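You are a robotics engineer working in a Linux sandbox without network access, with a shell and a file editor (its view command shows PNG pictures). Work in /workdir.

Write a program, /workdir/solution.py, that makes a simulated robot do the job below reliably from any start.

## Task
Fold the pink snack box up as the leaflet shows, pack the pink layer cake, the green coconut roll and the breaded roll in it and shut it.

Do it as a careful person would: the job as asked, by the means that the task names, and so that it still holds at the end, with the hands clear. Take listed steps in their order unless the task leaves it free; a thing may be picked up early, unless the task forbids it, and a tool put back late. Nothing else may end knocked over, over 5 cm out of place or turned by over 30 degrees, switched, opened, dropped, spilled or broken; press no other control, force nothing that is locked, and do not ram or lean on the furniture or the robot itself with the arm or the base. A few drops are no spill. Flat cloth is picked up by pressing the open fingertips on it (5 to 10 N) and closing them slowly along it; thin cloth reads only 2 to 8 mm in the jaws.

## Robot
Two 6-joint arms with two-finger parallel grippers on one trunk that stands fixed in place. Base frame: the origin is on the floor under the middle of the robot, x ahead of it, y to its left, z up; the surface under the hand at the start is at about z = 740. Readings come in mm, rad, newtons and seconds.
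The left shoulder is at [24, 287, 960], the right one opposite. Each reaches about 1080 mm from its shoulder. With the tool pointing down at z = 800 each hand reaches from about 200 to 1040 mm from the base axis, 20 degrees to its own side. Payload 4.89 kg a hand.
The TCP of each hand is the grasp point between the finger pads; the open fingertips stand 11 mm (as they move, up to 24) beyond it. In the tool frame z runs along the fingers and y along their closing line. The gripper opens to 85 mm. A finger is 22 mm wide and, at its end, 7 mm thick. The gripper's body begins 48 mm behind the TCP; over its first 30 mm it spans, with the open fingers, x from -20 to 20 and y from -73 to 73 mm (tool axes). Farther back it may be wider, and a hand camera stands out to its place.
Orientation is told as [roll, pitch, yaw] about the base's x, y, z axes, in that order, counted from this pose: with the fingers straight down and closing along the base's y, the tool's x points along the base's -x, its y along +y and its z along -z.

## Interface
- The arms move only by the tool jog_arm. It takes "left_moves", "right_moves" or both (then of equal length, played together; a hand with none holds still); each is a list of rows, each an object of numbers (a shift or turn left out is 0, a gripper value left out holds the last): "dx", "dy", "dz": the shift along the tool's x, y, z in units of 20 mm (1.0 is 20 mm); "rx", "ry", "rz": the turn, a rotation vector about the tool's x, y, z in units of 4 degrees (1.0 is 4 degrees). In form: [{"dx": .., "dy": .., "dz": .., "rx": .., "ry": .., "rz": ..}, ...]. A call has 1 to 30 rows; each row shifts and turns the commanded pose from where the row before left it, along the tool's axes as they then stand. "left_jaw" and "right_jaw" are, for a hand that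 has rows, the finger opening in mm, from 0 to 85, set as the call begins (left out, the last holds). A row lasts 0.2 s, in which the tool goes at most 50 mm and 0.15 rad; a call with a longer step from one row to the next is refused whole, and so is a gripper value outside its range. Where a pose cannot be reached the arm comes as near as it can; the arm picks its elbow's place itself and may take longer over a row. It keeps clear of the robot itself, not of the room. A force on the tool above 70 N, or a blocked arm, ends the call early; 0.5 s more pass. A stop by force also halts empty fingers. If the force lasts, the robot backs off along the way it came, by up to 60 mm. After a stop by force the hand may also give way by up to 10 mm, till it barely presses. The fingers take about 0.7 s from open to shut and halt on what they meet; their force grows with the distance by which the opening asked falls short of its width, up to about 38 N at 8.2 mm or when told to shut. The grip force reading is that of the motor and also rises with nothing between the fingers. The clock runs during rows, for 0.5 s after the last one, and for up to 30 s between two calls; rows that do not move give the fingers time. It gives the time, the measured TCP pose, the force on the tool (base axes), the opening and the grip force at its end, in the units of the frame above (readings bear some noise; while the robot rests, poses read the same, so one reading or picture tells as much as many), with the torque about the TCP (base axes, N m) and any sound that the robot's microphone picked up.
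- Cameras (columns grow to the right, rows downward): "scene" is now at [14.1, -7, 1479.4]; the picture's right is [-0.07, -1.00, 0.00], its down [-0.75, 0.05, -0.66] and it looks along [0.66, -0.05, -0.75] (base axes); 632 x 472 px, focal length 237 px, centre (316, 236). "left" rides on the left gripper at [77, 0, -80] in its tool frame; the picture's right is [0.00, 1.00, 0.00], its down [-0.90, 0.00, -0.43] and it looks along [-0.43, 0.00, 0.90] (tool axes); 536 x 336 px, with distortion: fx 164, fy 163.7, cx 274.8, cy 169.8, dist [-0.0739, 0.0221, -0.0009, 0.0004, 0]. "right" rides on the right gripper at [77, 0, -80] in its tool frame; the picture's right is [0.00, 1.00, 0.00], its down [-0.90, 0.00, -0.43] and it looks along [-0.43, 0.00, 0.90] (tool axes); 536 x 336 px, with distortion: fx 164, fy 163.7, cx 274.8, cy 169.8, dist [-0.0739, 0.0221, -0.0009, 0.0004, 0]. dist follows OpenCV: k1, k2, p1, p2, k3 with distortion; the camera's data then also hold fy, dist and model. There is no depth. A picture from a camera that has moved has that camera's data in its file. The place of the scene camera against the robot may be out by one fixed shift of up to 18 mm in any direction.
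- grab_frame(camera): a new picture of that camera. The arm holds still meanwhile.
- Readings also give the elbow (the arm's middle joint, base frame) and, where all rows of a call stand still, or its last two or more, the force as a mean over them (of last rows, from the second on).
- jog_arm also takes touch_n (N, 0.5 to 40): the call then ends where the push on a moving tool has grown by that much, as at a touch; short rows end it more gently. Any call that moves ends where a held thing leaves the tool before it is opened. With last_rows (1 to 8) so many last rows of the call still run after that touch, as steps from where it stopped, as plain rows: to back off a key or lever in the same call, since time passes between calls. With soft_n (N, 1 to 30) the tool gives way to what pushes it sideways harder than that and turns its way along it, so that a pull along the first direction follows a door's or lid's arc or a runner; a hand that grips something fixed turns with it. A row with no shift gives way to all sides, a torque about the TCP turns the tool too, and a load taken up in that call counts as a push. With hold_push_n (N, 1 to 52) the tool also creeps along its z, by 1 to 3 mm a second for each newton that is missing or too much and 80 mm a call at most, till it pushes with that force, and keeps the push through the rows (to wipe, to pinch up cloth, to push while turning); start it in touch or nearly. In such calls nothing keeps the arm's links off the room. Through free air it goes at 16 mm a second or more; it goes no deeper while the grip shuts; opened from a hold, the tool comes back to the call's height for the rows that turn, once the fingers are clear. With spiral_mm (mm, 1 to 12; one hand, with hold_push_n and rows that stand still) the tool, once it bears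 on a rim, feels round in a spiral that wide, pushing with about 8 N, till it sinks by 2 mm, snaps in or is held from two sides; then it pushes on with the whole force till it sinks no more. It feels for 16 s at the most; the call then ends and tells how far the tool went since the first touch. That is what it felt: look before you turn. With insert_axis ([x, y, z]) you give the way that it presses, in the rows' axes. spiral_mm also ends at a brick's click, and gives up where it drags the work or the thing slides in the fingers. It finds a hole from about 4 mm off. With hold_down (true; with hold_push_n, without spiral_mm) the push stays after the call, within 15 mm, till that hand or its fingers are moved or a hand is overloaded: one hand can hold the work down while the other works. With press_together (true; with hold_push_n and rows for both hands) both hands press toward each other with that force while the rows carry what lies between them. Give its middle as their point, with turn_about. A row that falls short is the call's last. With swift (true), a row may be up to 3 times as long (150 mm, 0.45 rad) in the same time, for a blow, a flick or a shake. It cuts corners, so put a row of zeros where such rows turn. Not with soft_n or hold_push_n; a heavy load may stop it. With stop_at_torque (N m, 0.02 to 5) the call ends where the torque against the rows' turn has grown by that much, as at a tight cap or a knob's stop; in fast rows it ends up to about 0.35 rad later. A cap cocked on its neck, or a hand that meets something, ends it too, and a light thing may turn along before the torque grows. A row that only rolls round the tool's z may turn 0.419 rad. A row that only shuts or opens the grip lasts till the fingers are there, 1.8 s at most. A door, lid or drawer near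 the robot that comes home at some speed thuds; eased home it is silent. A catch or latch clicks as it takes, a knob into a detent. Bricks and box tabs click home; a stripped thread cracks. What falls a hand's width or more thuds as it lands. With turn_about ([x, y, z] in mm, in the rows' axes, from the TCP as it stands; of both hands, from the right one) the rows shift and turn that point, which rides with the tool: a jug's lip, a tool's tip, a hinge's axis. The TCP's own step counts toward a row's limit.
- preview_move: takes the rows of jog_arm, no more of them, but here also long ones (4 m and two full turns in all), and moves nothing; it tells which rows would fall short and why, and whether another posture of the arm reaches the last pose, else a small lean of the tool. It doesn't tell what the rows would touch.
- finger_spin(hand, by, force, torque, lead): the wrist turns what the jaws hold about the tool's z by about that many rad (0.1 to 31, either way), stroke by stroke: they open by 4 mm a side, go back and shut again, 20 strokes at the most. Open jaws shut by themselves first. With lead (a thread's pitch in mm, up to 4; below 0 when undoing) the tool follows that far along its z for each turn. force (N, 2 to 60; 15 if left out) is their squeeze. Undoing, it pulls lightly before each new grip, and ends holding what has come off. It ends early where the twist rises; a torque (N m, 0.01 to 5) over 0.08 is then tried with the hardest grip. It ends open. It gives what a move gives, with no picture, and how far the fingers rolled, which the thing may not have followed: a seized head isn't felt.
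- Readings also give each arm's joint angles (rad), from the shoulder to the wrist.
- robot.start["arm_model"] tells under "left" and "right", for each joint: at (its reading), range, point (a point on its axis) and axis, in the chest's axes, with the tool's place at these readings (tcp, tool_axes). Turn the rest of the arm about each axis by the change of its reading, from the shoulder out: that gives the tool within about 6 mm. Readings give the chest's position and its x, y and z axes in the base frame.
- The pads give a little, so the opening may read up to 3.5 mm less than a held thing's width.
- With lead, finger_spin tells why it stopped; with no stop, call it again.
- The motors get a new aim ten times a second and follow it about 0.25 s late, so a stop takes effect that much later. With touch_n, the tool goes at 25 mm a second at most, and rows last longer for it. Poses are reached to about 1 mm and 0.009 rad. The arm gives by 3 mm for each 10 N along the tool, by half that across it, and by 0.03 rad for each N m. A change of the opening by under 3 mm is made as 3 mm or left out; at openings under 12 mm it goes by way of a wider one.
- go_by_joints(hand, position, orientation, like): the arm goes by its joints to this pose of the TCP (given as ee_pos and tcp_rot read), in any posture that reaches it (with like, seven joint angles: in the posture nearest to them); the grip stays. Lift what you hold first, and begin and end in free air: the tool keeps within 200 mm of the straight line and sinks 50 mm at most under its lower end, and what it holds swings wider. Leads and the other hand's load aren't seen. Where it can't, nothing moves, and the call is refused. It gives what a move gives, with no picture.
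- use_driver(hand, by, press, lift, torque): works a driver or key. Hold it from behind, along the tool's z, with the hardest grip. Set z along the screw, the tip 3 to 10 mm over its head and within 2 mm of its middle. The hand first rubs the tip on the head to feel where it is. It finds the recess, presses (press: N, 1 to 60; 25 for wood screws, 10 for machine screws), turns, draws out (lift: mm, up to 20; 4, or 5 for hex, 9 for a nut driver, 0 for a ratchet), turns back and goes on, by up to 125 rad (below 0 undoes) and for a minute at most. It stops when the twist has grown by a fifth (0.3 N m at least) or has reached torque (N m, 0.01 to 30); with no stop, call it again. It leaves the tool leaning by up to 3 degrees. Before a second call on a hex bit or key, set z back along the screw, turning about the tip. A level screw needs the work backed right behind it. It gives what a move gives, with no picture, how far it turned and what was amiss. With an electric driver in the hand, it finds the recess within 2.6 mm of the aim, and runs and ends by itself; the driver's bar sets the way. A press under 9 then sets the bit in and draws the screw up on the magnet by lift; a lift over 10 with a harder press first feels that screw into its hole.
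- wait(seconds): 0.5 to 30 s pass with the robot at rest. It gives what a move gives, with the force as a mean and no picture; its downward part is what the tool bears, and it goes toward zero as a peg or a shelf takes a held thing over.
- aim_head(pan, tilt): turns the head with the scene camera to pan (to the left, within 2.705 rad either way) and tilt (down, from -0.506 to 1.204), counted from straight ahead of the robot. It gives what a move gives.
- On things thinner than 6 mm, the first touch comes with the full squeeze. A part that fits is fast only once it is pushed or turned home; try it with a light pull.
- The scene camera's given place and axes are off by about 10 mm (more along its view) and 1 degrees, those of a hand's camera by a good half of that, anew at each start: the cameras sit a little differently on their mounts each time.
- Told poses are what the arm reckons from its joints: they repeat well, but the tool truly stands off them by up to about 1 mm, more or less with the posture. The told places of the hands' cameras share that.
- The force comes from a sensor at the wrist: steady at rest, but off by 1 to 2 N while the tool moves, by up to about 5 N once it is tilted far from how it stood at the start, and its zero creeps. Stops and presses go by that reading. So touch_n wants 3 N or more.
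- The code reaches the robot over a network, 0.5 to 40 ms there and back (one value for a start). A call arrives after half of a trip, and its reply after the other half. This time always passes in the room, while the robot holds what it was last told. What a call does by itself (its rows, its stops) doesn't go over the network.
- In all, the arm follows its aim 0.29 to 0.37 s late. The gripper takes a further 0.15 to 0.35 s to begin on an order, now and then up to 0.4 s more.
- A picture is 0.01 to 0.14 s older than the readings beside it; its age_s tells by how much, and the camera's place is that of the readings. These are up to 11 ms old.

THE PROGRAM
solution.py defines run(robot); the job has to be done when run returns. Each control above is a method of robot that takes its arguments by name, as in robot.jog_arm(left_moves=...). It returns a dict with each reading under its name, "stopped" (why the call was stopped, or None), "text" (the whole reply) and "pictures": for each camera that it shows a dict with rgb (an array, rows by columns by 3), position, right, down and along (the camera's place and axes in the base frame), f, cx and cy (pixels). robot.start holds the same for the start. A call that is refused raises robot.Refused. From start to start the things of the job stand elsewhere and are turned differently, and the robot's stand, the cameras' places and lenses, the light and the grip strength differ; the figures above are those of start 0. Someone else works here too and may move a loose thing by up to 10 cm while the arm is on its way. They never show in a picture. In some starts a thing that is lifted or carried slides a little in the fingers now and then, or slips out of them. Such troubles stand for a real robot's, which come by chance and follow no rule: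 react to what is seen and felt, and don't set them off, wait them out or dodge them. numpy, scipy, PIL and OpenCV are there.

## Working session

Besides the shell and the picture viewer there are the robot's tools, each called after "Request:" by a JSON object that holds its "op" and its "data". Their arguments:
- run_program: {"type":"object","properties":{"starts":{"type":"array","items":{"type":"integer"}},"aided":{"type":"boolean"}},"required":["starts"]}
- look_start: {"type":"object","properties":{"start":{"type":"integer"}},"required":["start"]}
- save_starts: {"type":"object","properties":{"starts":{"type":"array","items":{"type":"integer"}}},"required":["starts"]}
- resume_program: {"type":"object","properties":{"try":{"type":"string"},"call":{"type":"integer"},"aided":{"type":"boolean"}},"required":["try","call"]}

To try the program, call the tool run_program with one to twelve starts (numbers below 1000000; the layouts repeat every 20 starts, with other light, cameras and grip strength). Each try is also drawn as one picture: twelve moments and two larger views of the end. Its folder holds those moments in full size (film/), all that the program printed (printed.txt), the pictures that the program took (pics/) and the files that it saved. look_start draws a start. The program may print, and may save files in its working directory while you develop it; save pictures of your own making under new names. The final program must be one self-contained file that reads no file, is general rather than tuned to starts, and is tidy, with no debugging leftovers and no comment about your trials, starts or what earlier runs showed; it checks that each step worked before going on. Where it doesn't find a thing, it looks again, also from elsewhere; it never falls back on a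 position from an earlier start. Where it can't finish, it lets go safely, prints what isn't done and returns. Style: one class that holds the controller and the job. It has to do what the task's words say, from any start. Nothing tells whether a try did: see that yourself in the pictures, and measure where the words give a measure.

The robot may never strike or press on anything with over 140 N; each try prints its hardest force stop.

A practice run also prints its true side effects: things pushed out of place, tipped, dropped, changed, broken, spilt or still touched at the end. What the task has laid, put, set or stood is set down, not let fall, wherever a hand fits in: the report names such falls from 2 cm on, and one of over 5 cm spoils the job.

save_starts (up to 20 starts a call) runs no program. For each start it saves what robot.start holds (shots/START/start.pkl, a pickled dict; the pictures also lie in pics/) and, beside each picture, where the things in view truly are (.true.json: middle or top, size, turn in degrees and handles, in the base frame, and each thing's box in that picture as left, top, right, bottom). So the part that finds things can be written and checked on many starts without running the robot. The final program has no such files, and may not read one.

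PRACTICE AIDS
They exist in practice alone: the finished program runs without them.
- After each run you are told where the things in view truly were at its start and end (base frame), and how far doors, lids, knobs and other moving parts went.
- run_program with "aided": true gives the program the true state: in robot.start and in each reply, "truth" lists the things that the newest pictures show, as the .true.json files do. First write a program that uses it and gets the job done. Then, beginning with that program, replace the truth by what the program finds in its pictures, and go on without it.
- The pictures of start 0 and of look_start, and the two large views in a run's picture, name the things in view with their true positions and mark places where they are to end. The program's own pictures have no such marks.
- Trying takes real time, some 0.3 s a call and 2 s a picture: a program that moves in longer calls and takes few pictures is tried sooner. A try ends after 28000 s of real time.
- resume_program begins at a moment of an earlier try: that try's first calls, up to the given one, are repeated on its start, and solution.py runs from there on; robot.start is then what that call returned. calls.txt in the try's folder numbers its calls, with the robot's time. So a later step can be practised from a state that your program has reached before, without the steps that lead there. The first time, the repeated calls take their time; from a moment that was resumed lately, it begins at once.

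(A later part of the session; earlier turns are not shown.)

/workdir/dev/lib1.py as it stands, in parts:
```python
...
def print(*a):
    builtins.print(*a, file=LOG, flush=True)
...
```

View /workdir/v/a.png

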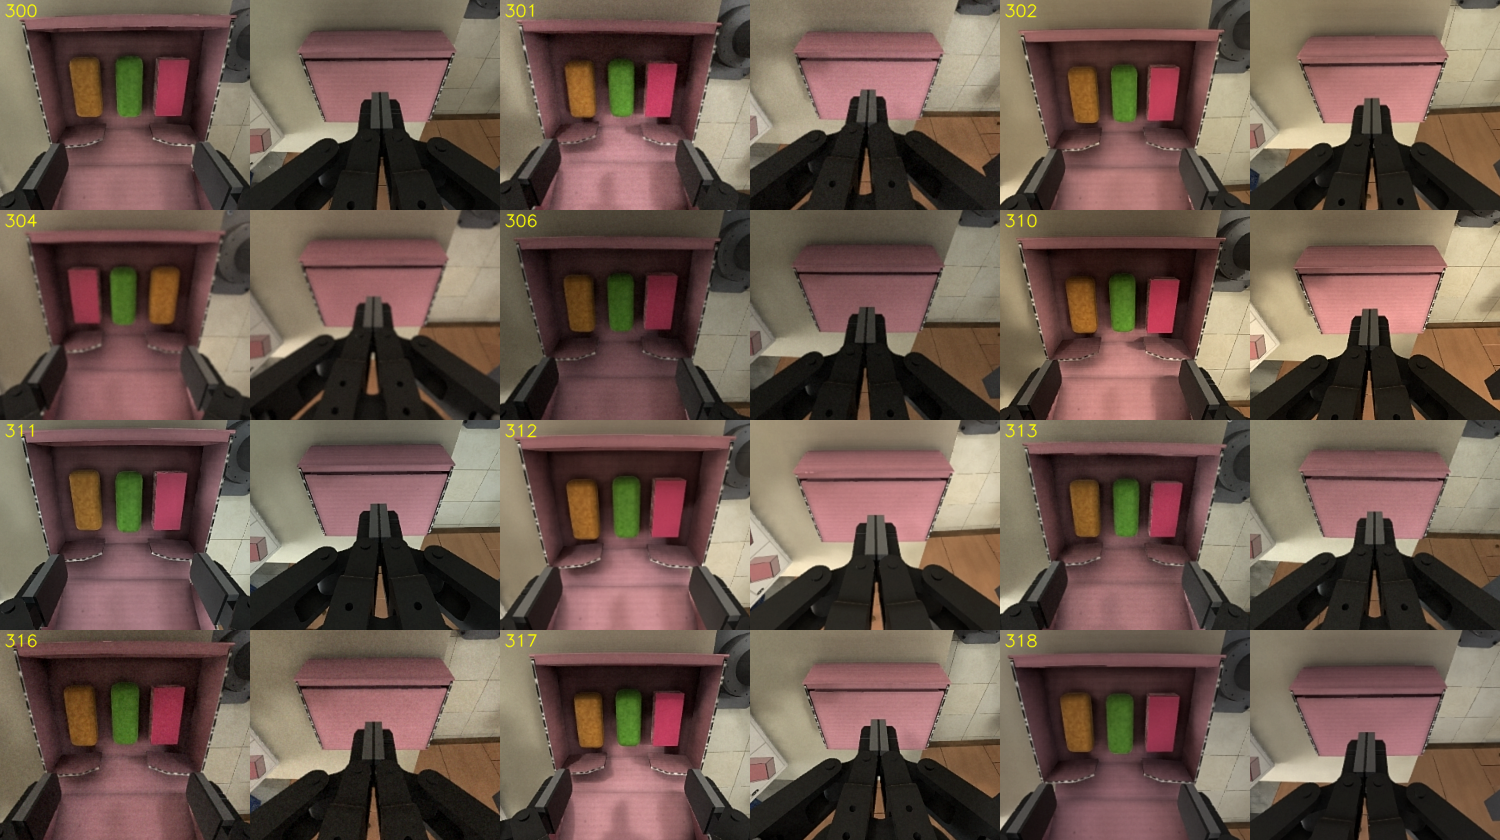

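```bash
cd /workdir; ls; ls dev | head -100; md5sum solution.py; wc -l solution.py; python -c "import ast;ast.parse(open('solution.py').read());print('parses')"; sed -n 1,60p solution.py; grep -n "    def \|^def \|^class " solution.py
```

```text
__pycache__
dev
pics
runs
shots
solution.py
start0
v
aid.py
aid_old.py
core.py
core_aided.py
ed.py
ends.py
final
full
lib0.py
lib1.py
mk
mont
off.py
pr
rs
run_a.py
sm
steps.py
vis.py
c2c01c3b8e4f0198d2c3e48b975ee55e  solution.py
1042 solution.py
parses
"""Folds the pink snack box, packs the three snacks in it and shuts it.

One hand holds the card down while the other folds it with shut fingers, far enough past square
to spring back upright. The hand cameras follow the work: a jointed model of the card is fitted
to its outline, which gives the box's place and the angles of its folds.

Lengths are in mm and angles in degrees. The work is planned in the box frame: its origin lies on
the table under the middle of the box's floor, y points to the lid and z up.
"""
from collections import namedtuple

import cv2
import numpy as np
from scipy.optimize import least_squares
from scipy.spatial.transform import Rotation

ATTEMPTS = 5  # at each step
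TABLE_Z = 740.0
UP = np.array([0.0, 0.0, 1.0])

# The card: its thickness, the places of its creases and the lengths of its panels.
CARD = 3.0
SIDE_X, WALL_Y, EAR_Y, WING_X, TAB_X = 86.6, 66.6, 63.2, 82.1, 47.0
WALL, WALL_TOP, INNER_WALL, LID, FLAP = 50.0, 6.8, 48.0, 123.2, 42.5
LID_Y, FLAP_Y, RIM_Z = WALL_Y + WALL, WALL_Y + WALL + LID, WALL + CARD
SIDES = {"far": 1, "near": -1}

# Colours, as they look once a camera is balanced on the card.
CARD_RGB = np.array([148.0, 105.0, 109.0])
TABLE_HUE = np.array([0.36, 0.34, 0.30])
Snack = namedtuple("Snack", "name length width hue rise")  # its hue shows this far above its middle
SNACKS = (
    Snack("pink layer cake", 66, 32, (0.53, 0.20, 0.27), 8),
    Snack("green coconut roll", 72, 30, (0.31, 0.52, 0.17), 2),
    Snack("breaded roll", 70, 32, (0.51, 0.34, 0.15), 2),
)
SNACK_Z, GRIP_Z, CARRY_Z = 14.5, 8.0, 70.0  # heights of a lying snack's middle and of the fingertips

# The hands. Points of the shut fingertips in the tool frame: the middle, the corner on the
# camera's side (heel) and the corner opposite (toe).
TIP = np.array([0.0, 0.0, 24.0])
HEEL = np.array([11.0, 0.0, 24.0])
TOE = np.array([-11.0, 0.0, 24.0])
FINGER = 14.0  # the room that a finger takes up beside a snack
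FINGERS_DOWN = np.diag([-1.0, 1.0, -1.0])
ARM_STIFFNESS = 2.4  # N/mm
OUTWARD = {"left": 1, "right": -1}
OTHER = {"left": "right", "right": "left"}

Panel = namedtuple("Panel", "parent crease out outline")
View = namedtuple("View", "place axes lens rgb hue tint pink")


class Setback(Exception):
    """A step did not go as it should."""


# ---------------------------------------------------------------------- geometry


54:class Setback(Exception):
61:def cos_sin(angle):
65:def rotation(vector):
69:def turn(axis, angle):
73:def sweep(first, last, step):
77:def across(hand, lean=0.0):
82:def along(hand, lean=0.0):
87:def astride(angle, x):
92:def on_lid(wall, lid, radius):
98:def finger_parts(opening):
110:def lay_out_blank():
114:    def add(name, parent, crease, out, corners):
120:    def add_strip(name, parent, end, crease, length, half_width, taper=0.0, tab=()):
146:def box_outlines(spot, folds, eye):
164:def make_view(picture, balance):
175:def remounted(view, mount):
180:def to_pixels(view, points):
192:def sample(image, pixels):
196:def fill(shape, polygons):
203:def stencil_mean(chart, outlines, angle, pitch):
211:def silhouette(view, spot, folds):
215:def overlap(view, spot, folds):
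219:def match_edges(view, spot, folds, span):
244:def fit_edges(views, spot, folds, loose=(), free_mount=False):
252:    def unpack(changes):
256:    def misfit(changes, matches):
274:def snack_map(view, snack):
283:class BoxPacker:
284:    def __init__(self, robot):
302:    def origin(self):
306:    def axes(self):
309:    def to_base(self, places):
312:    def to_box(self, places):
317:    def pose(self, hand, point=TIP, commanded=False):
326:    def force(self, hand):
329:    def zero_force(self, hand):
332:    def plan_rows(self, hand, path, point, step):
351:    def take_reply(self, reply):
355:    def jog(self, **order):
365:    def move(self, hand, *path, point=TIP, step=30.0, pressing=False, **options):
373:    def shift(self, hand, by, **options):
376:    def wait(self, seconds):
379:    def travel(self, hand, place, axes, point=TIP, jaw=0.0, height=100.0, **descent):
388:    def stand_by(self, hand):
391:    def bear(self, hand, load, sideways=(0.0, 0.0, 0.0)):
399:    def press_on(self, hand, place, lean, load, point):
406:    def ease_off(self, hand):
409:    def let_go(self):
419:    def look(self, hand):
431:    def chart(self, view, image, middle, span, pitch):
437:    def search_box(self, view):
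448:    def fit_box(self, view):
468:    def locate(self, hand):
480:    def find_blank(self):
489:    def calibrate(self, hand):
508:    def find_table_edge(self):
523:    def spot_snack(self, view, snack, near, span):
539:    def find_snack(self, snack):
552:    def survey(self):
565:    def slide_to_work_spot(self):
586:    def hold_down(self, hand, y, lean, load):
603:    def hold_rim(self, lean, load):
613:    def has_moved(self, hand, margin):
621:    def expect(self, folds):
626:    def check_fold(self, hand, least, *names):
633:    def pry_up(self, hand, crease, out, length, axes, squeeze):
642:        def arc(angle, radius):
666:    def fold_panel(self, hand, name, offset, length, angle, dwell):
679:    def fold_side(self, side):
683:    def sweep_ear(self, hand, side, angle):
686:        def place(a):
696:    def fold_front_ear(self, side):
705:    def lift_front_wall(self):
717:    def roll_front_wall(self):
728:        def place(dip, radius):
739:    def tuck_tabs(self, x):
750:    def lock_front_wall(self):
762:    def fold_back_ear(self, side):
768:    def fold_wing(self, side):
772:    def fold_flap(self):
777:    def lift_lid(self):
782:        def arc(angle, radius):
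792:    def raise_back_wall(self):
812:    def set_jaw(self, opening):
815:    def grip_gently(self, width):
832:    def holds(self, view, snack):
836:    def check_held(self, view, snack):
841:    def room_beside(self, snack, place, angle):
856:    def move_aside(self, snack, place, angle, distance):
868:    def pick_up(self, snack):
888:    def set_down(self, place, axes, highest):
899:    def lay_in(self, snack, slot):
916:    def lies_inside(snack, place, angle):
920:    def check_packed(self, *snacks):
929:    def pack(self, snack, x):
948:    def swing_lid_over(self):
955:    def tuck_flap(self):
968:    def press_lid_home(self):
975:    def shut_lid(self):
989:    def attempt(self, step, *arguments):
1002:    def fold_box(self):
1017:    def pack_snacks(self):
1023:    def shut_box(self):
1026:    def run(self):
1041:def run(robot):
```

```bash
cd /workdir; find . -iname "*leaf*" | head -20; ls -d */ ; ls tries 2>/dev/null | tail -30
```

```text
./v/leaf.png
./runs/002_start0/leaf6.pkl
./runs/002_start0/leaf2.pkl
./runs/002_start0/leaf7.pkl
./runs/002_start0/leaf1.pkl
./runs/002_start0/leaf4.pkl
./runs/002_start0/leaf5.pkl
./runs/002_start0/leaf0.pkl
./runs/002_start0/leaf3.pkl
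./runs/002_start0/leaf8.pkl
./runs/003_start0/leaf6.pkl
./runs/003_start0/leaf2.pkl
./runs/003_start0/leaf7.pkl
./runs/003_start0/leaf1.pkl
./runs/003_start0/leaf4.pkl
./runs/003_start0/leaf5.pkl
./runs/003_start0/leaf0.pkl
./runs/003_start0/leaf3.pkl
__pycache__/
dev/
pics/
runs/
shots/
start0/
v/
```

View /workdir/v/leaf.png

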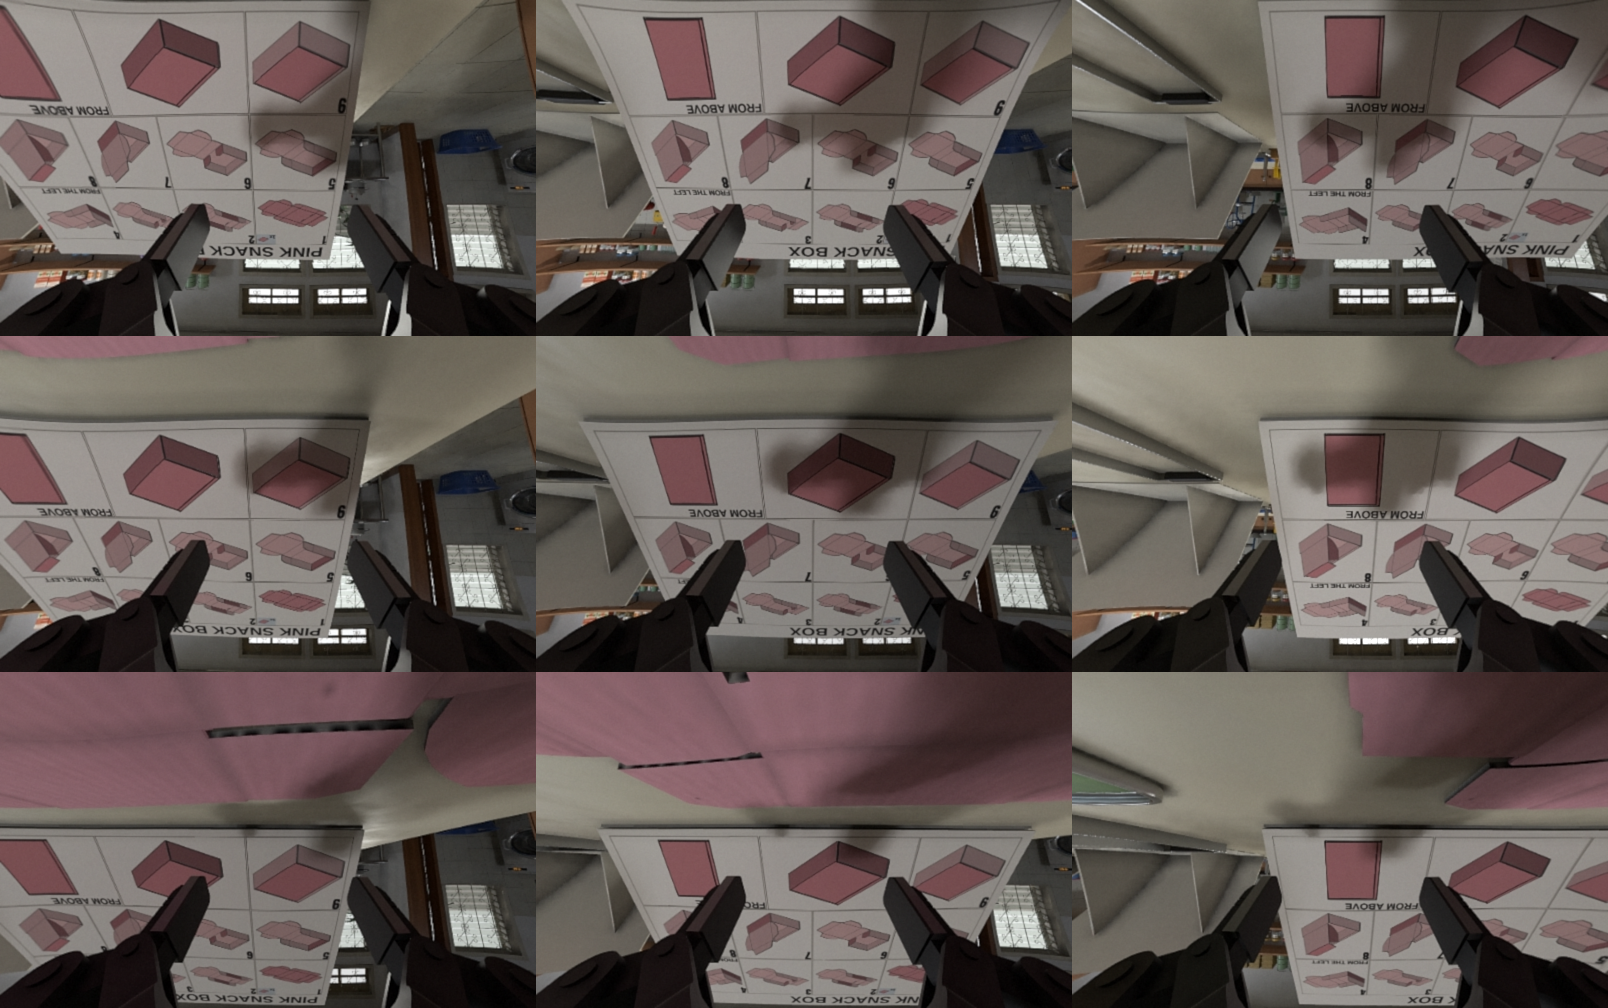

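```bash
cd /workdir; sed -n 60,560p solution.py
```

```text
def cos_sin(angle):
    return np.cos(np.radians(angle)), np.sin(np.radians(angle))


def rotation(vector):
    return cv2.Rodrigues(np.radians(vector))[0]


def turn(axis, angle):
    return rotation(np.eye(3)["xyz".index(axis)] * angle)


def sweep(first, last, step):
    return np.linspace(first, last, int(np.ceil(np.linalg.norm(last - first) / step)) + 1)


def across(hand, lean=0.0):
    """Fingers closing along x, the camera and the lean of the wrist to the hand's own side."""
    return turn("x", -OUTWARD[hand] * lean) @ turn("z", -90 * OUTWARD[hand]) @ FINGERS_DOWN


def along(hand, lean=0.0):
    """Fingers closing along y, the camera to the robot, the wrist leaning to the hand's own side."""
    return turn("x", -OUTWARD[hand] * lean) @ FINGERS_DOWN


def astride(angle, x):
    """The right hand over a snack at this x in the box, leaning to keep its knuckle off the side wall."""
    return turn("y", -x / 8) @ turn("z", angle) @ across("right")


def on_lid(wall, lid, radius):
    """The place on the lid's outside at a distance from its crease, for these two fold angles."""
    crease = (0, WALL_Y, CARD / 2) + turn("x", wall) @ (0, WALL, 0)
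    return crease + turn("x", wall + lid) @ (0, radius, -CARD / 2)


def finger_parts(opening):
    """The corners, in the tool frame, of blocks that enclose the fingers and their links."""
    pad = opening / 2
    finger = (pad - 2, 26), (pad + 13, 26), (pad - 2, -30), (pad + 20, -30)
    link = (pad, -20), (pad + 24, -20), (0, -70), (75, -55), (75, -70)
    return [
        np.array([(x, side * y, z) for y, z in section for x in (-depth, depth)])
        for section, depth in ((finger, 13), (link, 20))
        for side in (-1, 1)
    ]


def lay_out_blank():
    """The panels of the flat blank, each after the one that it hangs on."""
    panels = {}

    def add(name, parent, crease, out, corners):
        corners = np.array([(x, y, 0.0) for x, y in corners])
        outline = np.vstack([sweep(a, b, 4)[:-1] for a, b in zip(corners, np.roll(corners, -1, axis=0))])
        out = np.array([*out, 0.0])
        panels[name] = Panel(parent, crease * out, out, outline)

    def add_strip(name, parent, end, crease, length, half_width, taper=0.0, tab=()):
        half = [(half_width, crease)] + [(x, crease + length + y) for x, y in ((half_width - taper, 0), *tab)]
        add(name, parent, crease, (0, end), np.multiply(half + [(-x, y) for x, y in reversed(half)], (1, end)))

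    add_strip("floor", None, 1, -WALL_Y, 2 * WALL_Y, SIDE_X)
    add_strip("front wall", "floor", -1, WALL_Y, WALL, SIDE_X)
    add_strip("wall top", "front wall", -1, LID_Y, WALL_TOP, WING_X)
    tab = (TAB_X + 18, 0), (TAB_X + 16, CARD), (TAB_X - 16, CARD), (TAB_X - 18, 0)
    add_strip("inner wall", "wall top", -1, LID_Y + WALL_TOP, INNER_WALL, WING_X, tab=tab)
    add_strip("back wall", "floor", 1, WALL_Y, WALL, SIDE_X)
    add_strip("lid", "back wall", 1, LID_Y, LID, WING_X)
    add_strip("flap", "lid", 1, FLAP_Y, FLAP, 78, taper=14)
    for name, side in SIDES.items():
        wall = [(SIDE_X, -EAR_Y), (SIDE_X + WALL, -EAR_Y), (SIDE_X + WALL, EAR_Y), (SIDE_X, EAR_Y)]
        add(name + " side", "floor", SIDE_X, (side, 0), np.multiply(wall, (side, 1)))
        for ear_name, end, tip in ((" front ear", -1, 122.7), (" back ear", 1, 120.8)):
            ear = [(88.5, EAR_Y), (134.8, EAR_Y), (134.8, tip - 21), (130.5, tip - 10), (122, tip), (88.5, tip)]
            add(name + ear_name, name + " side", EAR_Y, (0, end), np.multiply(ear, (side, end)))
        wing = [(0, 121.5), (16.5, 130.5), (31, 147.5), (FLAP, 169), (FLAP, 217), (0, 233)]
        add(name + " wing", "lid", WING_X, (side, 0), np.add(wing, (WING_X, 0)) * (side, 1))
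    return panels


PANELS = lay_out_blank()


def box_outlines(spot, folds, eye):
    """The outlines of the panels' faces that are turned to the eye, in the base frame."""
    frames = {None: (np.array([*spot[:2], TABLE_Z + CARD / 2]), turn("z", spot[2]))}
    outlines = []
    for name, panel in PANELS.items():
        origin, axes = frames[panel.parent]
        if folds[name]:
            fold = rotation(np.array([panel.out[1], -panel.out[0], 0]) * folds[name])
            origin, axes = origin + axes @ (panel.crease - fold @ panel.crease), axes @ fold
        frames[name] = origin, axes
        face = panel.outline + np.sign((eye - origin) @ axes[:, 2]) * CARD / 2 * UP
        outlines.append(origin + face @ axes.T)
    return outlines


# ---------------------------------------------------------------------- pictures


def make_view(picture, balance):
    """A picture with its maps; "pink" is 1 on the card, -1 off it and 0 in the dark and on the rolls."""
    rgb = cv2.GaussianBlur((picture["rgb"] * balance).astype(np.float32), (0, 0), 0.7)
    brightness = rgb.sum(axis=2) + 1
    hue, tint = rgb / brightness[..., None], rgb @ np.float32([1.0, -2.5, 1.5])
    telling = np.clip((brightness - 110) / 50, 0, 1) * np.clip((hue[..., 2] - 0.2) / 0.04, 0, 1)
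    pink = np.clip((tint / brightness - 0.045) / 0.04, -1, 1) * telling
    axes = np.column_stack([picture["right"], picture["down"], picture["along"]])
    return View(np.array(picture["position"], float), axes, picture, rgb, hue, tint, pink)


def remounted(view, mount):
    """The view with its camera shifted and turned on its mount."""
    return view._replace(place=view.place + view.axes @ mount[:3], axes=view.axes @ rotation(mount[3:]))


def to_pixels(view, points):
    local = (points - view.place) @ view.axes
    depth = np.maximum(local[..., 2], 1.0)
    x, y = np.clip(local[..., 0] / depth, -4, 4), np.clip(local[..., 1] / depth, -4, 4)
    k1, k2, p1, p2, k3 = view.lens["dist"]
    r2 = np.minimum(x * x + y * y, 5.0)
    gain = 1 + r2 * (k1 + r2 * (k2 + r2 * k3))
    column = view.lens["f"] * (x * gain + 2 * p1 * x * y + p2 * (r2 + 2 * x * x)) + view.lens["cx"]
    row = view.lens["fy"] * (y * gain + 2 * p2 * x * y + p1 * (r2 + 2 * y * y)) + view.lens["cy"]
    return np.stack([column, row], axis=-1)


def sample(image, pixels):
    return cv2.remap(image, pixels.astype(np.float32), None, cv2.INTER_LINEAR)


def fill(shape, polygons):
    mask = np.zeros(shape, np.uint8)
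    for polygon in polygons:
        cv2.fillPoly(mask, [np.round(polygon * 16).astype(np.int32)], 1, shift=4)
    return mask.astype(np.float32)


def stencil_mean(chart, outlines, angle, pitch):
    """For each cell of a chart, the chart's mean inside the outlines when they are turned and laid there."""
    polygons = [outline[:, :2] @ turn("z", angle)[:2, :2].T / pitch for outline in outlines]
    half = int(np.abs(np.vstack(polygons)).max()) + 2
    stencil = fill((2 * half + 1, 2 * half + 1), [polygon + half for polygon in polygons])
    return cv2.filter2D(chart, -1, stencil / stencil.sum(), borderType=cv2.BORDER_CONSTANT)


def silhouette(view, spot, folds):
    return fill(view.pink.shape, [to_pixels(view, outline) for outline in box_outlines(spot, folds, view.place)])


def overlap(view, spot, folds):
    return float((view.pink * silhouette(view, spot, folds)).sum())


def match_edges(view, spot, folds, span):
    """Seeks the card's edge within so many pixels of each point on the model's silhouette.

    Returns the numbers of the points that found one, the pixels found and the silhouette's normals.
    """
    polygons = [to_pixels(view, outline) for outline in box_outlines(spot, folds, view.place)]
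    normals = []
    for polygon in polygons:
        tangent = np.roll(polygon, -1, axis=0) - np.roll(polygon, 1, axis=0)
        winding = np.sign(cv2.contourArea(polygon.astype(np.float32), oriented=True))
        normals.append(winding * tangent[:, ::-1] * (1, -1) / (np.linalg.norm(tangent, axis=1)[:, None] + 1e-9))
    pixels, normals = np.vstack(polygons), np.vstack(normals)
    offsets = np.arange(-span - 3, span + 3.1, 0.5)
    probes = pixels[:, None] + offsets[:, None] * normals[:, None]
    tint, pink = sample(view.tint, probes), sample(view.pink, probes)
    offsets, drop = offsets[6:-6], np.maximum(tint[:, 4:-8] - tint[:, 8:-4], 0)
    edge = drop * (pink[:, :-12] > 0.4) * (pink[:, 12:] < -0.4)
    weights = drop**3 * (np.abs(offsets - offsets[edge.argmax(axis=1), None]) <= 1.5) + 1e-9
    found = pixels + normals * (weights @ offsets / weights.sum(axis=1))[:, None]
    outermost = sample(fill(view.pink.shape, polygons), (pixels + 2.5 * normals)[None])[0] < 0.2
    chosen = np.flatnonzero(outermost & (edge.max(axis=1) > 10))
    chosen = chosen[np.unique(found[chosen] // 3, axis=0, return_index=True)[1]]  # thinned where they crowd
    return chosen, found[chosen], normals[chosen]


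def fit_edges(views, spot, folds, loose=(), free_mount=False):
    """Fits the box's spot, its loose folds and perhaps the camera's mount to the card's edges.

    Returns these three and the number of edge points that agree with them in the worst view.
    """
    guess = np.array([*spot, *[folds[name] for name in loose], *np.zeros(6 * free_mount)], float)
    leeway = np.array([1.5, 1.5, 1] + [6] * len(loose) + [6, 6, 8, 1, 1, 1] * free_mount)

    def unpack(changes):
        values = guess + leeway * changes
        return values[:3], {**folds, **dict(zip(loose, values[3:]))}, values[-6:] if free_mount else np.zeros(6)

    def misfit(changes, matches):
        spot, folds, mount = unpack(changes)
        gaps = [changes]
        for view, (chosen, found, normals) in zip(views, matches):
            points = np.vstack(box_outlines(spot, folds, view.place))[chosen]
            gaps.append(((to_pixels(remounted(view, mount), points) - found) * normals).sum(axis=1))
        return np.concatenate(gaps)

    changes = np.zeros(len(guess))
    for span in (14, 8, 4, 3):
        spot, folds, mount = unpack(changes)
        matches = [match_edges(remounted(view, mount), spot, folds, span) for view in views]
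        result = least_squares(misfit, changes, args=(matches,), loss="cauchy", f_scale=span / 5, ftol=1e-4)
        changes = result.x
    gaps = np.split(result.fun[len(guess) :], np.cumsum([len(chosen) for chosen, _, _ in matches[:-1]]).astype(int))
    return *unpack(changes), min(np.sum(np.abs(gap) < 1.2) for gap in gaps)


def snack_map(view, snack):
    """How strongly each pixel shows the snack's colour."""
    way = snack.hue - TABLE_HUE
    off = view.hue - TABLE_HUE
    share = off @ way / (way @ way)
    stray = np.linalg.norm(off - share[..., None] * way, axis=2) / np.linalg.norm(way)
    return (np.clip(2 * (share - stray) - 0.7, 0, 1) * view.rgb.sum(axis=2) / 260).astype(np.float32)


class BoxPacker:
    def __init__(self, robot):
        self.robot = robot
        self.state = robot.start
        self.aims = {}  # commanded poses of the hands that press on something
        self.tare = {hand: np.zeros(3) for hand in OUTWARD}
        self.mounts = {hand: np.zeros(6) for hand in OUTWARD}
        self.balance = {hand: np.ones(3) for hand in OUTWARD}
        self.spot = np.zeros(3)  # x, y and turn of the box in the base frame
        self.work_spot = None
        self.folds = dict.fromkeys(PANELS, 0.0)
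        self.loose = ()  # the folds that are being worked on
        self.snack_places = {}  # where the snacks were last seen, in the base frame
        self.slips = dict.fromkeys(SNACKS, 0)
        self.holder = None
        self.clicks = 0
        self.setbacks = 0

    @property
    def origin(self):
        return np.array([*self.spot[:2], TABLE_Z])

    @property
    def axes(self):
        return turn("z", self.spot[2])

    def to_base(self, places):
        return self.origin + np.asarray(places) @ self.axes.T

    def to_box(self, places):
        return (places - self.origin) @ self.axes

    # ------------------------------------------------------------------ moving

    def pose(self, hand, point=TIP, commanded=False):
        """Place of a tool point and orientation of the hand."""
        if commanded and hand in self.aims:
            tcp, axes = self.aims[hand]
        else:
            tcp = np.array(self.state[hand + "_ee_pos"], float)
            axes = Rotation.from_euler("xyz", self.state[hand + "_tcp_rot"]).as_matrix() @ FINGERS_DOWN
        return self.to_box(tcp + axes @ point), self.axes.T @ axes

    def force(self, hand):
        return self.axes.T @ (np.array(self.state[hand + "_force"]) - self.tare[hand])

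    def zero_force(self, hand):
        self.tare[hand] = np.array(self.state[hand + "_force"], float)

    def plan_rows(self, hand, path, point, step):
        """Rows that lead the tool point along the path of places or (place, orientation) pairs."""
        place, axes = self.pose(hand, point, commanded=True)
        rows = []
        for waypoint in path:
            goal, goal_axes = waypoint if len(waypoint) == 2 else (waypoint, axes)
            shift = np.asarray(goal, float) - place
            spin = Rotation.from_matrix(axes.T @ goal_axes).as_rotvec(degrees=True)
            count = max(1, int(np.ceil(max(np.linalg.norm(shift) / step, np.linalg.norm(spin) / 7))))
            for _ in range(count):
                turned = axes @ rotation(spin / count)
                stride = axes.T @ (shift / count + (axes - turned) @ point)
                values = [*(stride / 20), *(spin / count / 4)]
                rows.append(dict(zip(("dx", "dy", "dz", "rx", "ry", "rz"), map(float, values))))
                axes = turned
            place = place + shift
        self.aims[hand] = self.to_base(place - axes @ point), self.axes @ axes
        return rows

    def take_reply(self, reply):
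        self.state = reply
        self.clicks += sum(line.count("click") for line in reply["text"].splitlines() if line.startswith("heard"))

    def jog(self, **order):
        try:
            self.take_reply(self.robot.jog_arm(**order))
            trouble = self.state["stopped"]
        except self.robot.Refused as refusal:
            trouble = f"a move was refused: {refusal}"
        if trouble:
            self.aims.clear()
            raise Setback(trouble)

    def move(self, hand, *path, point=TIP, step=30.0, pressing=False, **options):
        """Moves one hand. A move that ends pressing keeps its commanded pose for the next one."""
        rows = self.plan_rows(hand, path, point, step)
        for first in range(0, len(rows), 30):
            self.jog(**{hand + "_moves": rows[first : first + 30]}, **options)
        if not pressing:
            del self.aims[hand]

    def shift(self, hand, by, **options):
        self.move(hand, self.pose(hand, commanded=True)[0] + by, **options)

    def wait(self, seconds):
        self.take_reply(self.robot.wait(seconds=seconds))

    def travel(self, hand, place, axes, point=TIP, jaw=0.0, height=100.0, **descent):
        """Goes up, over and down to a place; the fingers change only once they are up."""
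        here, height = self.pose(hand, point)[0], max(height, place[2])
        if here[2] < height - 3:
            self.move(hand, (*here[:2], height), point=point)
        self.move(hand, ((*place[:2], height), axes), point=point, **{hand + "_jaw": float(jaw)})
        if place[2] < height:
            self.move(hand, (place, axes), point=point, step=20, **descent)

    def stand_by(self, hand):
        self.travel(hand, (0, 290, 170) if hand == "left" else (0, -170, 130), across(hand, 12))

    def bear(self, hand, load, sideways=(0.0, 0.0, 0.0)):
        """Trims a pressing hand till it pushes down with the load and sideways as asked."""
        for _ in range(4):
            error = self.force(hand) + sideways - load * UP
            if np.linalg.norm(error) < 2.5:
                return
            self.shift(hand, np.clip(error / (1.2 * ARM_STIFFNESS), -5, 5), step=3, pressing=True)

    def press_on(self, hand, place, lean, load, point):
        """Comes down on a place with shut fingers and presses it against the table."""
        self.travel(hand, place + 4 * UP, across(hand, lean), point, touch_n=8)
        self.zero_force(hand)
        self.move(hand, place - 0.6 * load / ARM_STIFFNESS * UP, point=point, step=3, pressing=True)
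        self.bear(hand, load)

    def ease_off(self, hand):
        self.move(hand, self.pose(hand)[0], self.pose(hand)[0] + 8 * UP, step=4)

    def let_go(self):
        """Takes both hands off the work, the one that holds it last."""
        last, self.holder = self.holder or "left", None
        for hand in (OTHER[last], last):
            if hand in self.aims:
                self.ease_off(hand)
            self.stand_by(hand)

    # ------------------------------------------------------------------ looking

    def look(self, hand):
        """A new view from a hand's camera, in which nothing is concluded where fingers may be."""
        picture = self.robot.grab_frame(camera=hand)["pictures"][hand]
        view = remounted(make_view(picture, self.balance[hand]), self.mounts[hand])
        hulls = []
        for owner in OUTWARD:
            tcp, axes = self.pose(owner, np.zeros(3))
            for corners in finger_parts(self.state[owner + "_gripper_width"]):
                pixels = to_pixels(view, self.to_base(tcp + corners @ axes.T))
                hulls.append(cv2.convexHull(pixels.astype(np.float32))[:, 0])
        return view._replace(pink=view.pink * (1 - fill(view.pink.shape, hulls)))

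    def chart(self, view, image, middle, span, pitch):
        """One of a view's maps redrawn on the level plane round a place, and the places of its cells."""
        steps = np.arange(-span, span + 1, pitch)
        cells = middle + np.dstack([*np.meshgrid(steps, steps), np.zeros((len(steps), len(steps)))])
        return sample(image, to_pixels(view, self.to_base(cells))), cells

    def search_box(self, view):
        """The spot where the box's shape covers the most pink, and how well it covers there."""
        eye = self.to_box(view.place)
        outlines = [self.to_box(outline) for outline in box_outlines(self.spot, self.folds, view.place)]
        shadows = [eye + (outline - eye) * eye[2] / np.maximum(eye[2] - outline[:, 2:], 80) for outline in outlines]
        chart, cells = self.chart(view, view.pink, np.zeros(3), 480, 4)
        angles = np.arange(-60, 61, 3)
        cover = np.array([stencil_mean(chart, shadows, angle, 4) for angle in angles])
        best, row, column = np.unravel_index(cover.argmax(), cover.shape)
        return np.array([*self.to_base(cells[row, column])[:2], self.spot[2] + angles[best]]), cover.max()

    def fit_box(self, view):
        """Brings the box's spot and loose folds up to date; tells whether the view bears them out."""
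        fits = []
        for spot in (self.spot, self.search_box(view)[0]):
            folds = self.folds
            fits.append(fit_edges([view], spot, folds, self.loose))
            for name in self.loose * 2:
                trials = [{**folds, name: angle} for angle in (folds[name], *range(0, 110, 6))]
                folds = max(trials, key=lambda trial: overlap(view, spot, trial))
            if folds != self.folds:
                fits.append(fit_edges([view], spot, folds, self.loose))
        merits = [overlap(view, spot, folds) + 2 * agreeing for spot, folds, _, agreeing in fits]
        merits[0] += 100  # what was expected stands unless something else is clearly better
        spot, folds, _, agreeing = fits[np.argmax(merits)]
        inside = view.pink[silhouette(view, spot, folds) > 0]
        if agreeing < 22 or inside.sum() < 0.8 * np.abs(inside).sum():
            return False
        self.spot, self.folds = spot, folds
        return True

    def locate(self, hand):
        """Looks at the box from the hand's end of it, from higher up if need be."""
        lookout = np.array([0, -70, 125])
        if hand == "left":
            lookout = np.array([0, 205, 235] if self.folds["back wall"] else [0, 185, 160])
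        for aside, higher in ((0, 0), (0, 0), (-60, 60), (0, 0), (40, 130), (0, 0)):
            self.travel(hand, lookout + (aside, 0, higher), across(hand, 15))
            before = self.spot
            if self.fit_box(self.look(hand)) and np.abs(self.spot - before).max() < 20:
                return
        raise Setback("the box is not to be seen")

    def find_blank(self):
        for y in (100, -50, 250):
            self.spot = np.array([620.0, y, 0.0])
            self.travel("left", (0, 0, 260), along("left"))
            self.spot, cover = self.search_box(self.look("left"))
            if cover > 0.55:
                return
        raise Setback("the flat box is not to be seen")

    def calibrate(self, hand):
        """Learns a camera's colours and its seat on its mount from several views of the flat blank."""
        self.stand_by(OTHER[hand])
        middle = np.array([0, 30 + 30 * OUTWARD[hand], 130])
        views = []
        for axes in (across(hand), along(hand, 25), turn("z", 70 * OUTWARD[hand]) @ along(hand), along(hand, -10)):
            self.travel(hand, middle, axes)
            views.append(self.look(hand))
        spot = self.search_box(views[-1])[0]
        card = np.vstack([view.rgb[silhouette(view, spot, self.folds) * view.pink > 0.5] for view in views])
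        if len(card) < 10000:
            raise Setback("the flat box is not where it was")
        self.balance[hand] = self.balance[hand] * CARD_RGB / np.median(card, axis=0)
        views = [make_view(view.lens, self.balance[hand]) for view in views]
        spot, _, mount, agreeing = fit_edges(views, spot, self.folds, free_mount=True)
        if agreeing < 90:
            raise Setback("the views of the flat box do not agree")
        self.spot, self.mounts[hand] = spot, mount

    def find_table_edge(self):
        """The x of the table's brown near edge beside the box, and the edge's turn."""
        square = self.axes.T
        self.travel("left", square @ (-260, 60, 150), square @ turn("y", -15) @ along("left"))
        view = self.look("left")
        brown = np.clip(view.hue @ np.float32([0, 1, -1]), 0, 0.15)
        steps, angles = np.arange(-320.0, 0), np.arange(-10, 11)
        cells = np.dstack(np.broadcast_arrays(steps, np.arange(-250.0, 250, 4)[:, None], 0))
        lines = [sample(brown, to_pixels(view, self.origin + cells @ turn("z", a).T)).mean(axis=0) for a in angles]
        drops = np.array(lines)[:, :-6] - np.array(lines)[:, 6:]
        best, step = np.unravel_index(drops.argmax(), drops.shape)
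        if drops.max() < 0.02:
            raise Setback("the table's edge is not to be seen")
        return self.spot[0] + steps[step + 3], angles[best]

    def spot_snack(self, view, snack, near, span):
        """The snack's place and turn, if it lies within the span of a place at its own height."""
        chart, cells = self.chart(view, snack_map(view, snack), near + snack.rise * UP, span + 50, 1.5)
        body = np.array([(-1, -1), (1, -1), (1, 1), (-1, 1)]) * (snack.width / 2, snack.length / 2)
        flank = body * (0.15, 0.9) + (snack.width / 2 + 6, 0)
        angles = np.arange(-118, 61, 3)
        contrast = []
        for angle in angles:
            inside, *flanks = [stencil_mean(chart, [shape], angle, 1.5) for shape in (body, flank, -flank)]
            contrast.append((inside - np.maximum(*flanks)) * (np.abs(cells - near).max(axis=2) <= span))
        best, row, column = np.unravel_index(np.argmax(contrast), np.shape(contrast))
        if np.max(contrast) < 0.17:
            return None
        self.snack_places[snack] = self.to_base(cells[row, column])
        return cells[row, column], angles[best]

    def find_snack(self, snack):
        """Looks down on the place where the snack was last seen, then all round."""
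        around = [(0, -280), (0, -120), (0, 0), (120, -280), (-120, -280), (0, -430), (120, -100)]
        places = [self.axes.T @ (x, y, 0) for x, y in around]
        if snack in self.snack_places:
            places.insert(0, self.to_box(self.snack_places[snack]))
        for x, y, _ in places:
            self.travel("right", (x, min(y + 60, 20), 125), across("right"), jaw=50)
            found = self.spot_snack(self.look("right"), snack, (x, y, SNACK_Z), 130)
            if found:
                return found
        raise Setback(f"the {snack.name} is not to be seen")

    def survey(self):
        """Finds the things and picks a spot near the table's edge with room for the hands all round."""
        self.find_blank()
        self.calibrate("left")
        edge, angle = self.find_table_edge()
        self.calibrate("right")
        for snack in SNACKS:
            self.find_snack(snack)
        dish = np.median([place[1] for place in self.snack_places.values()])
```

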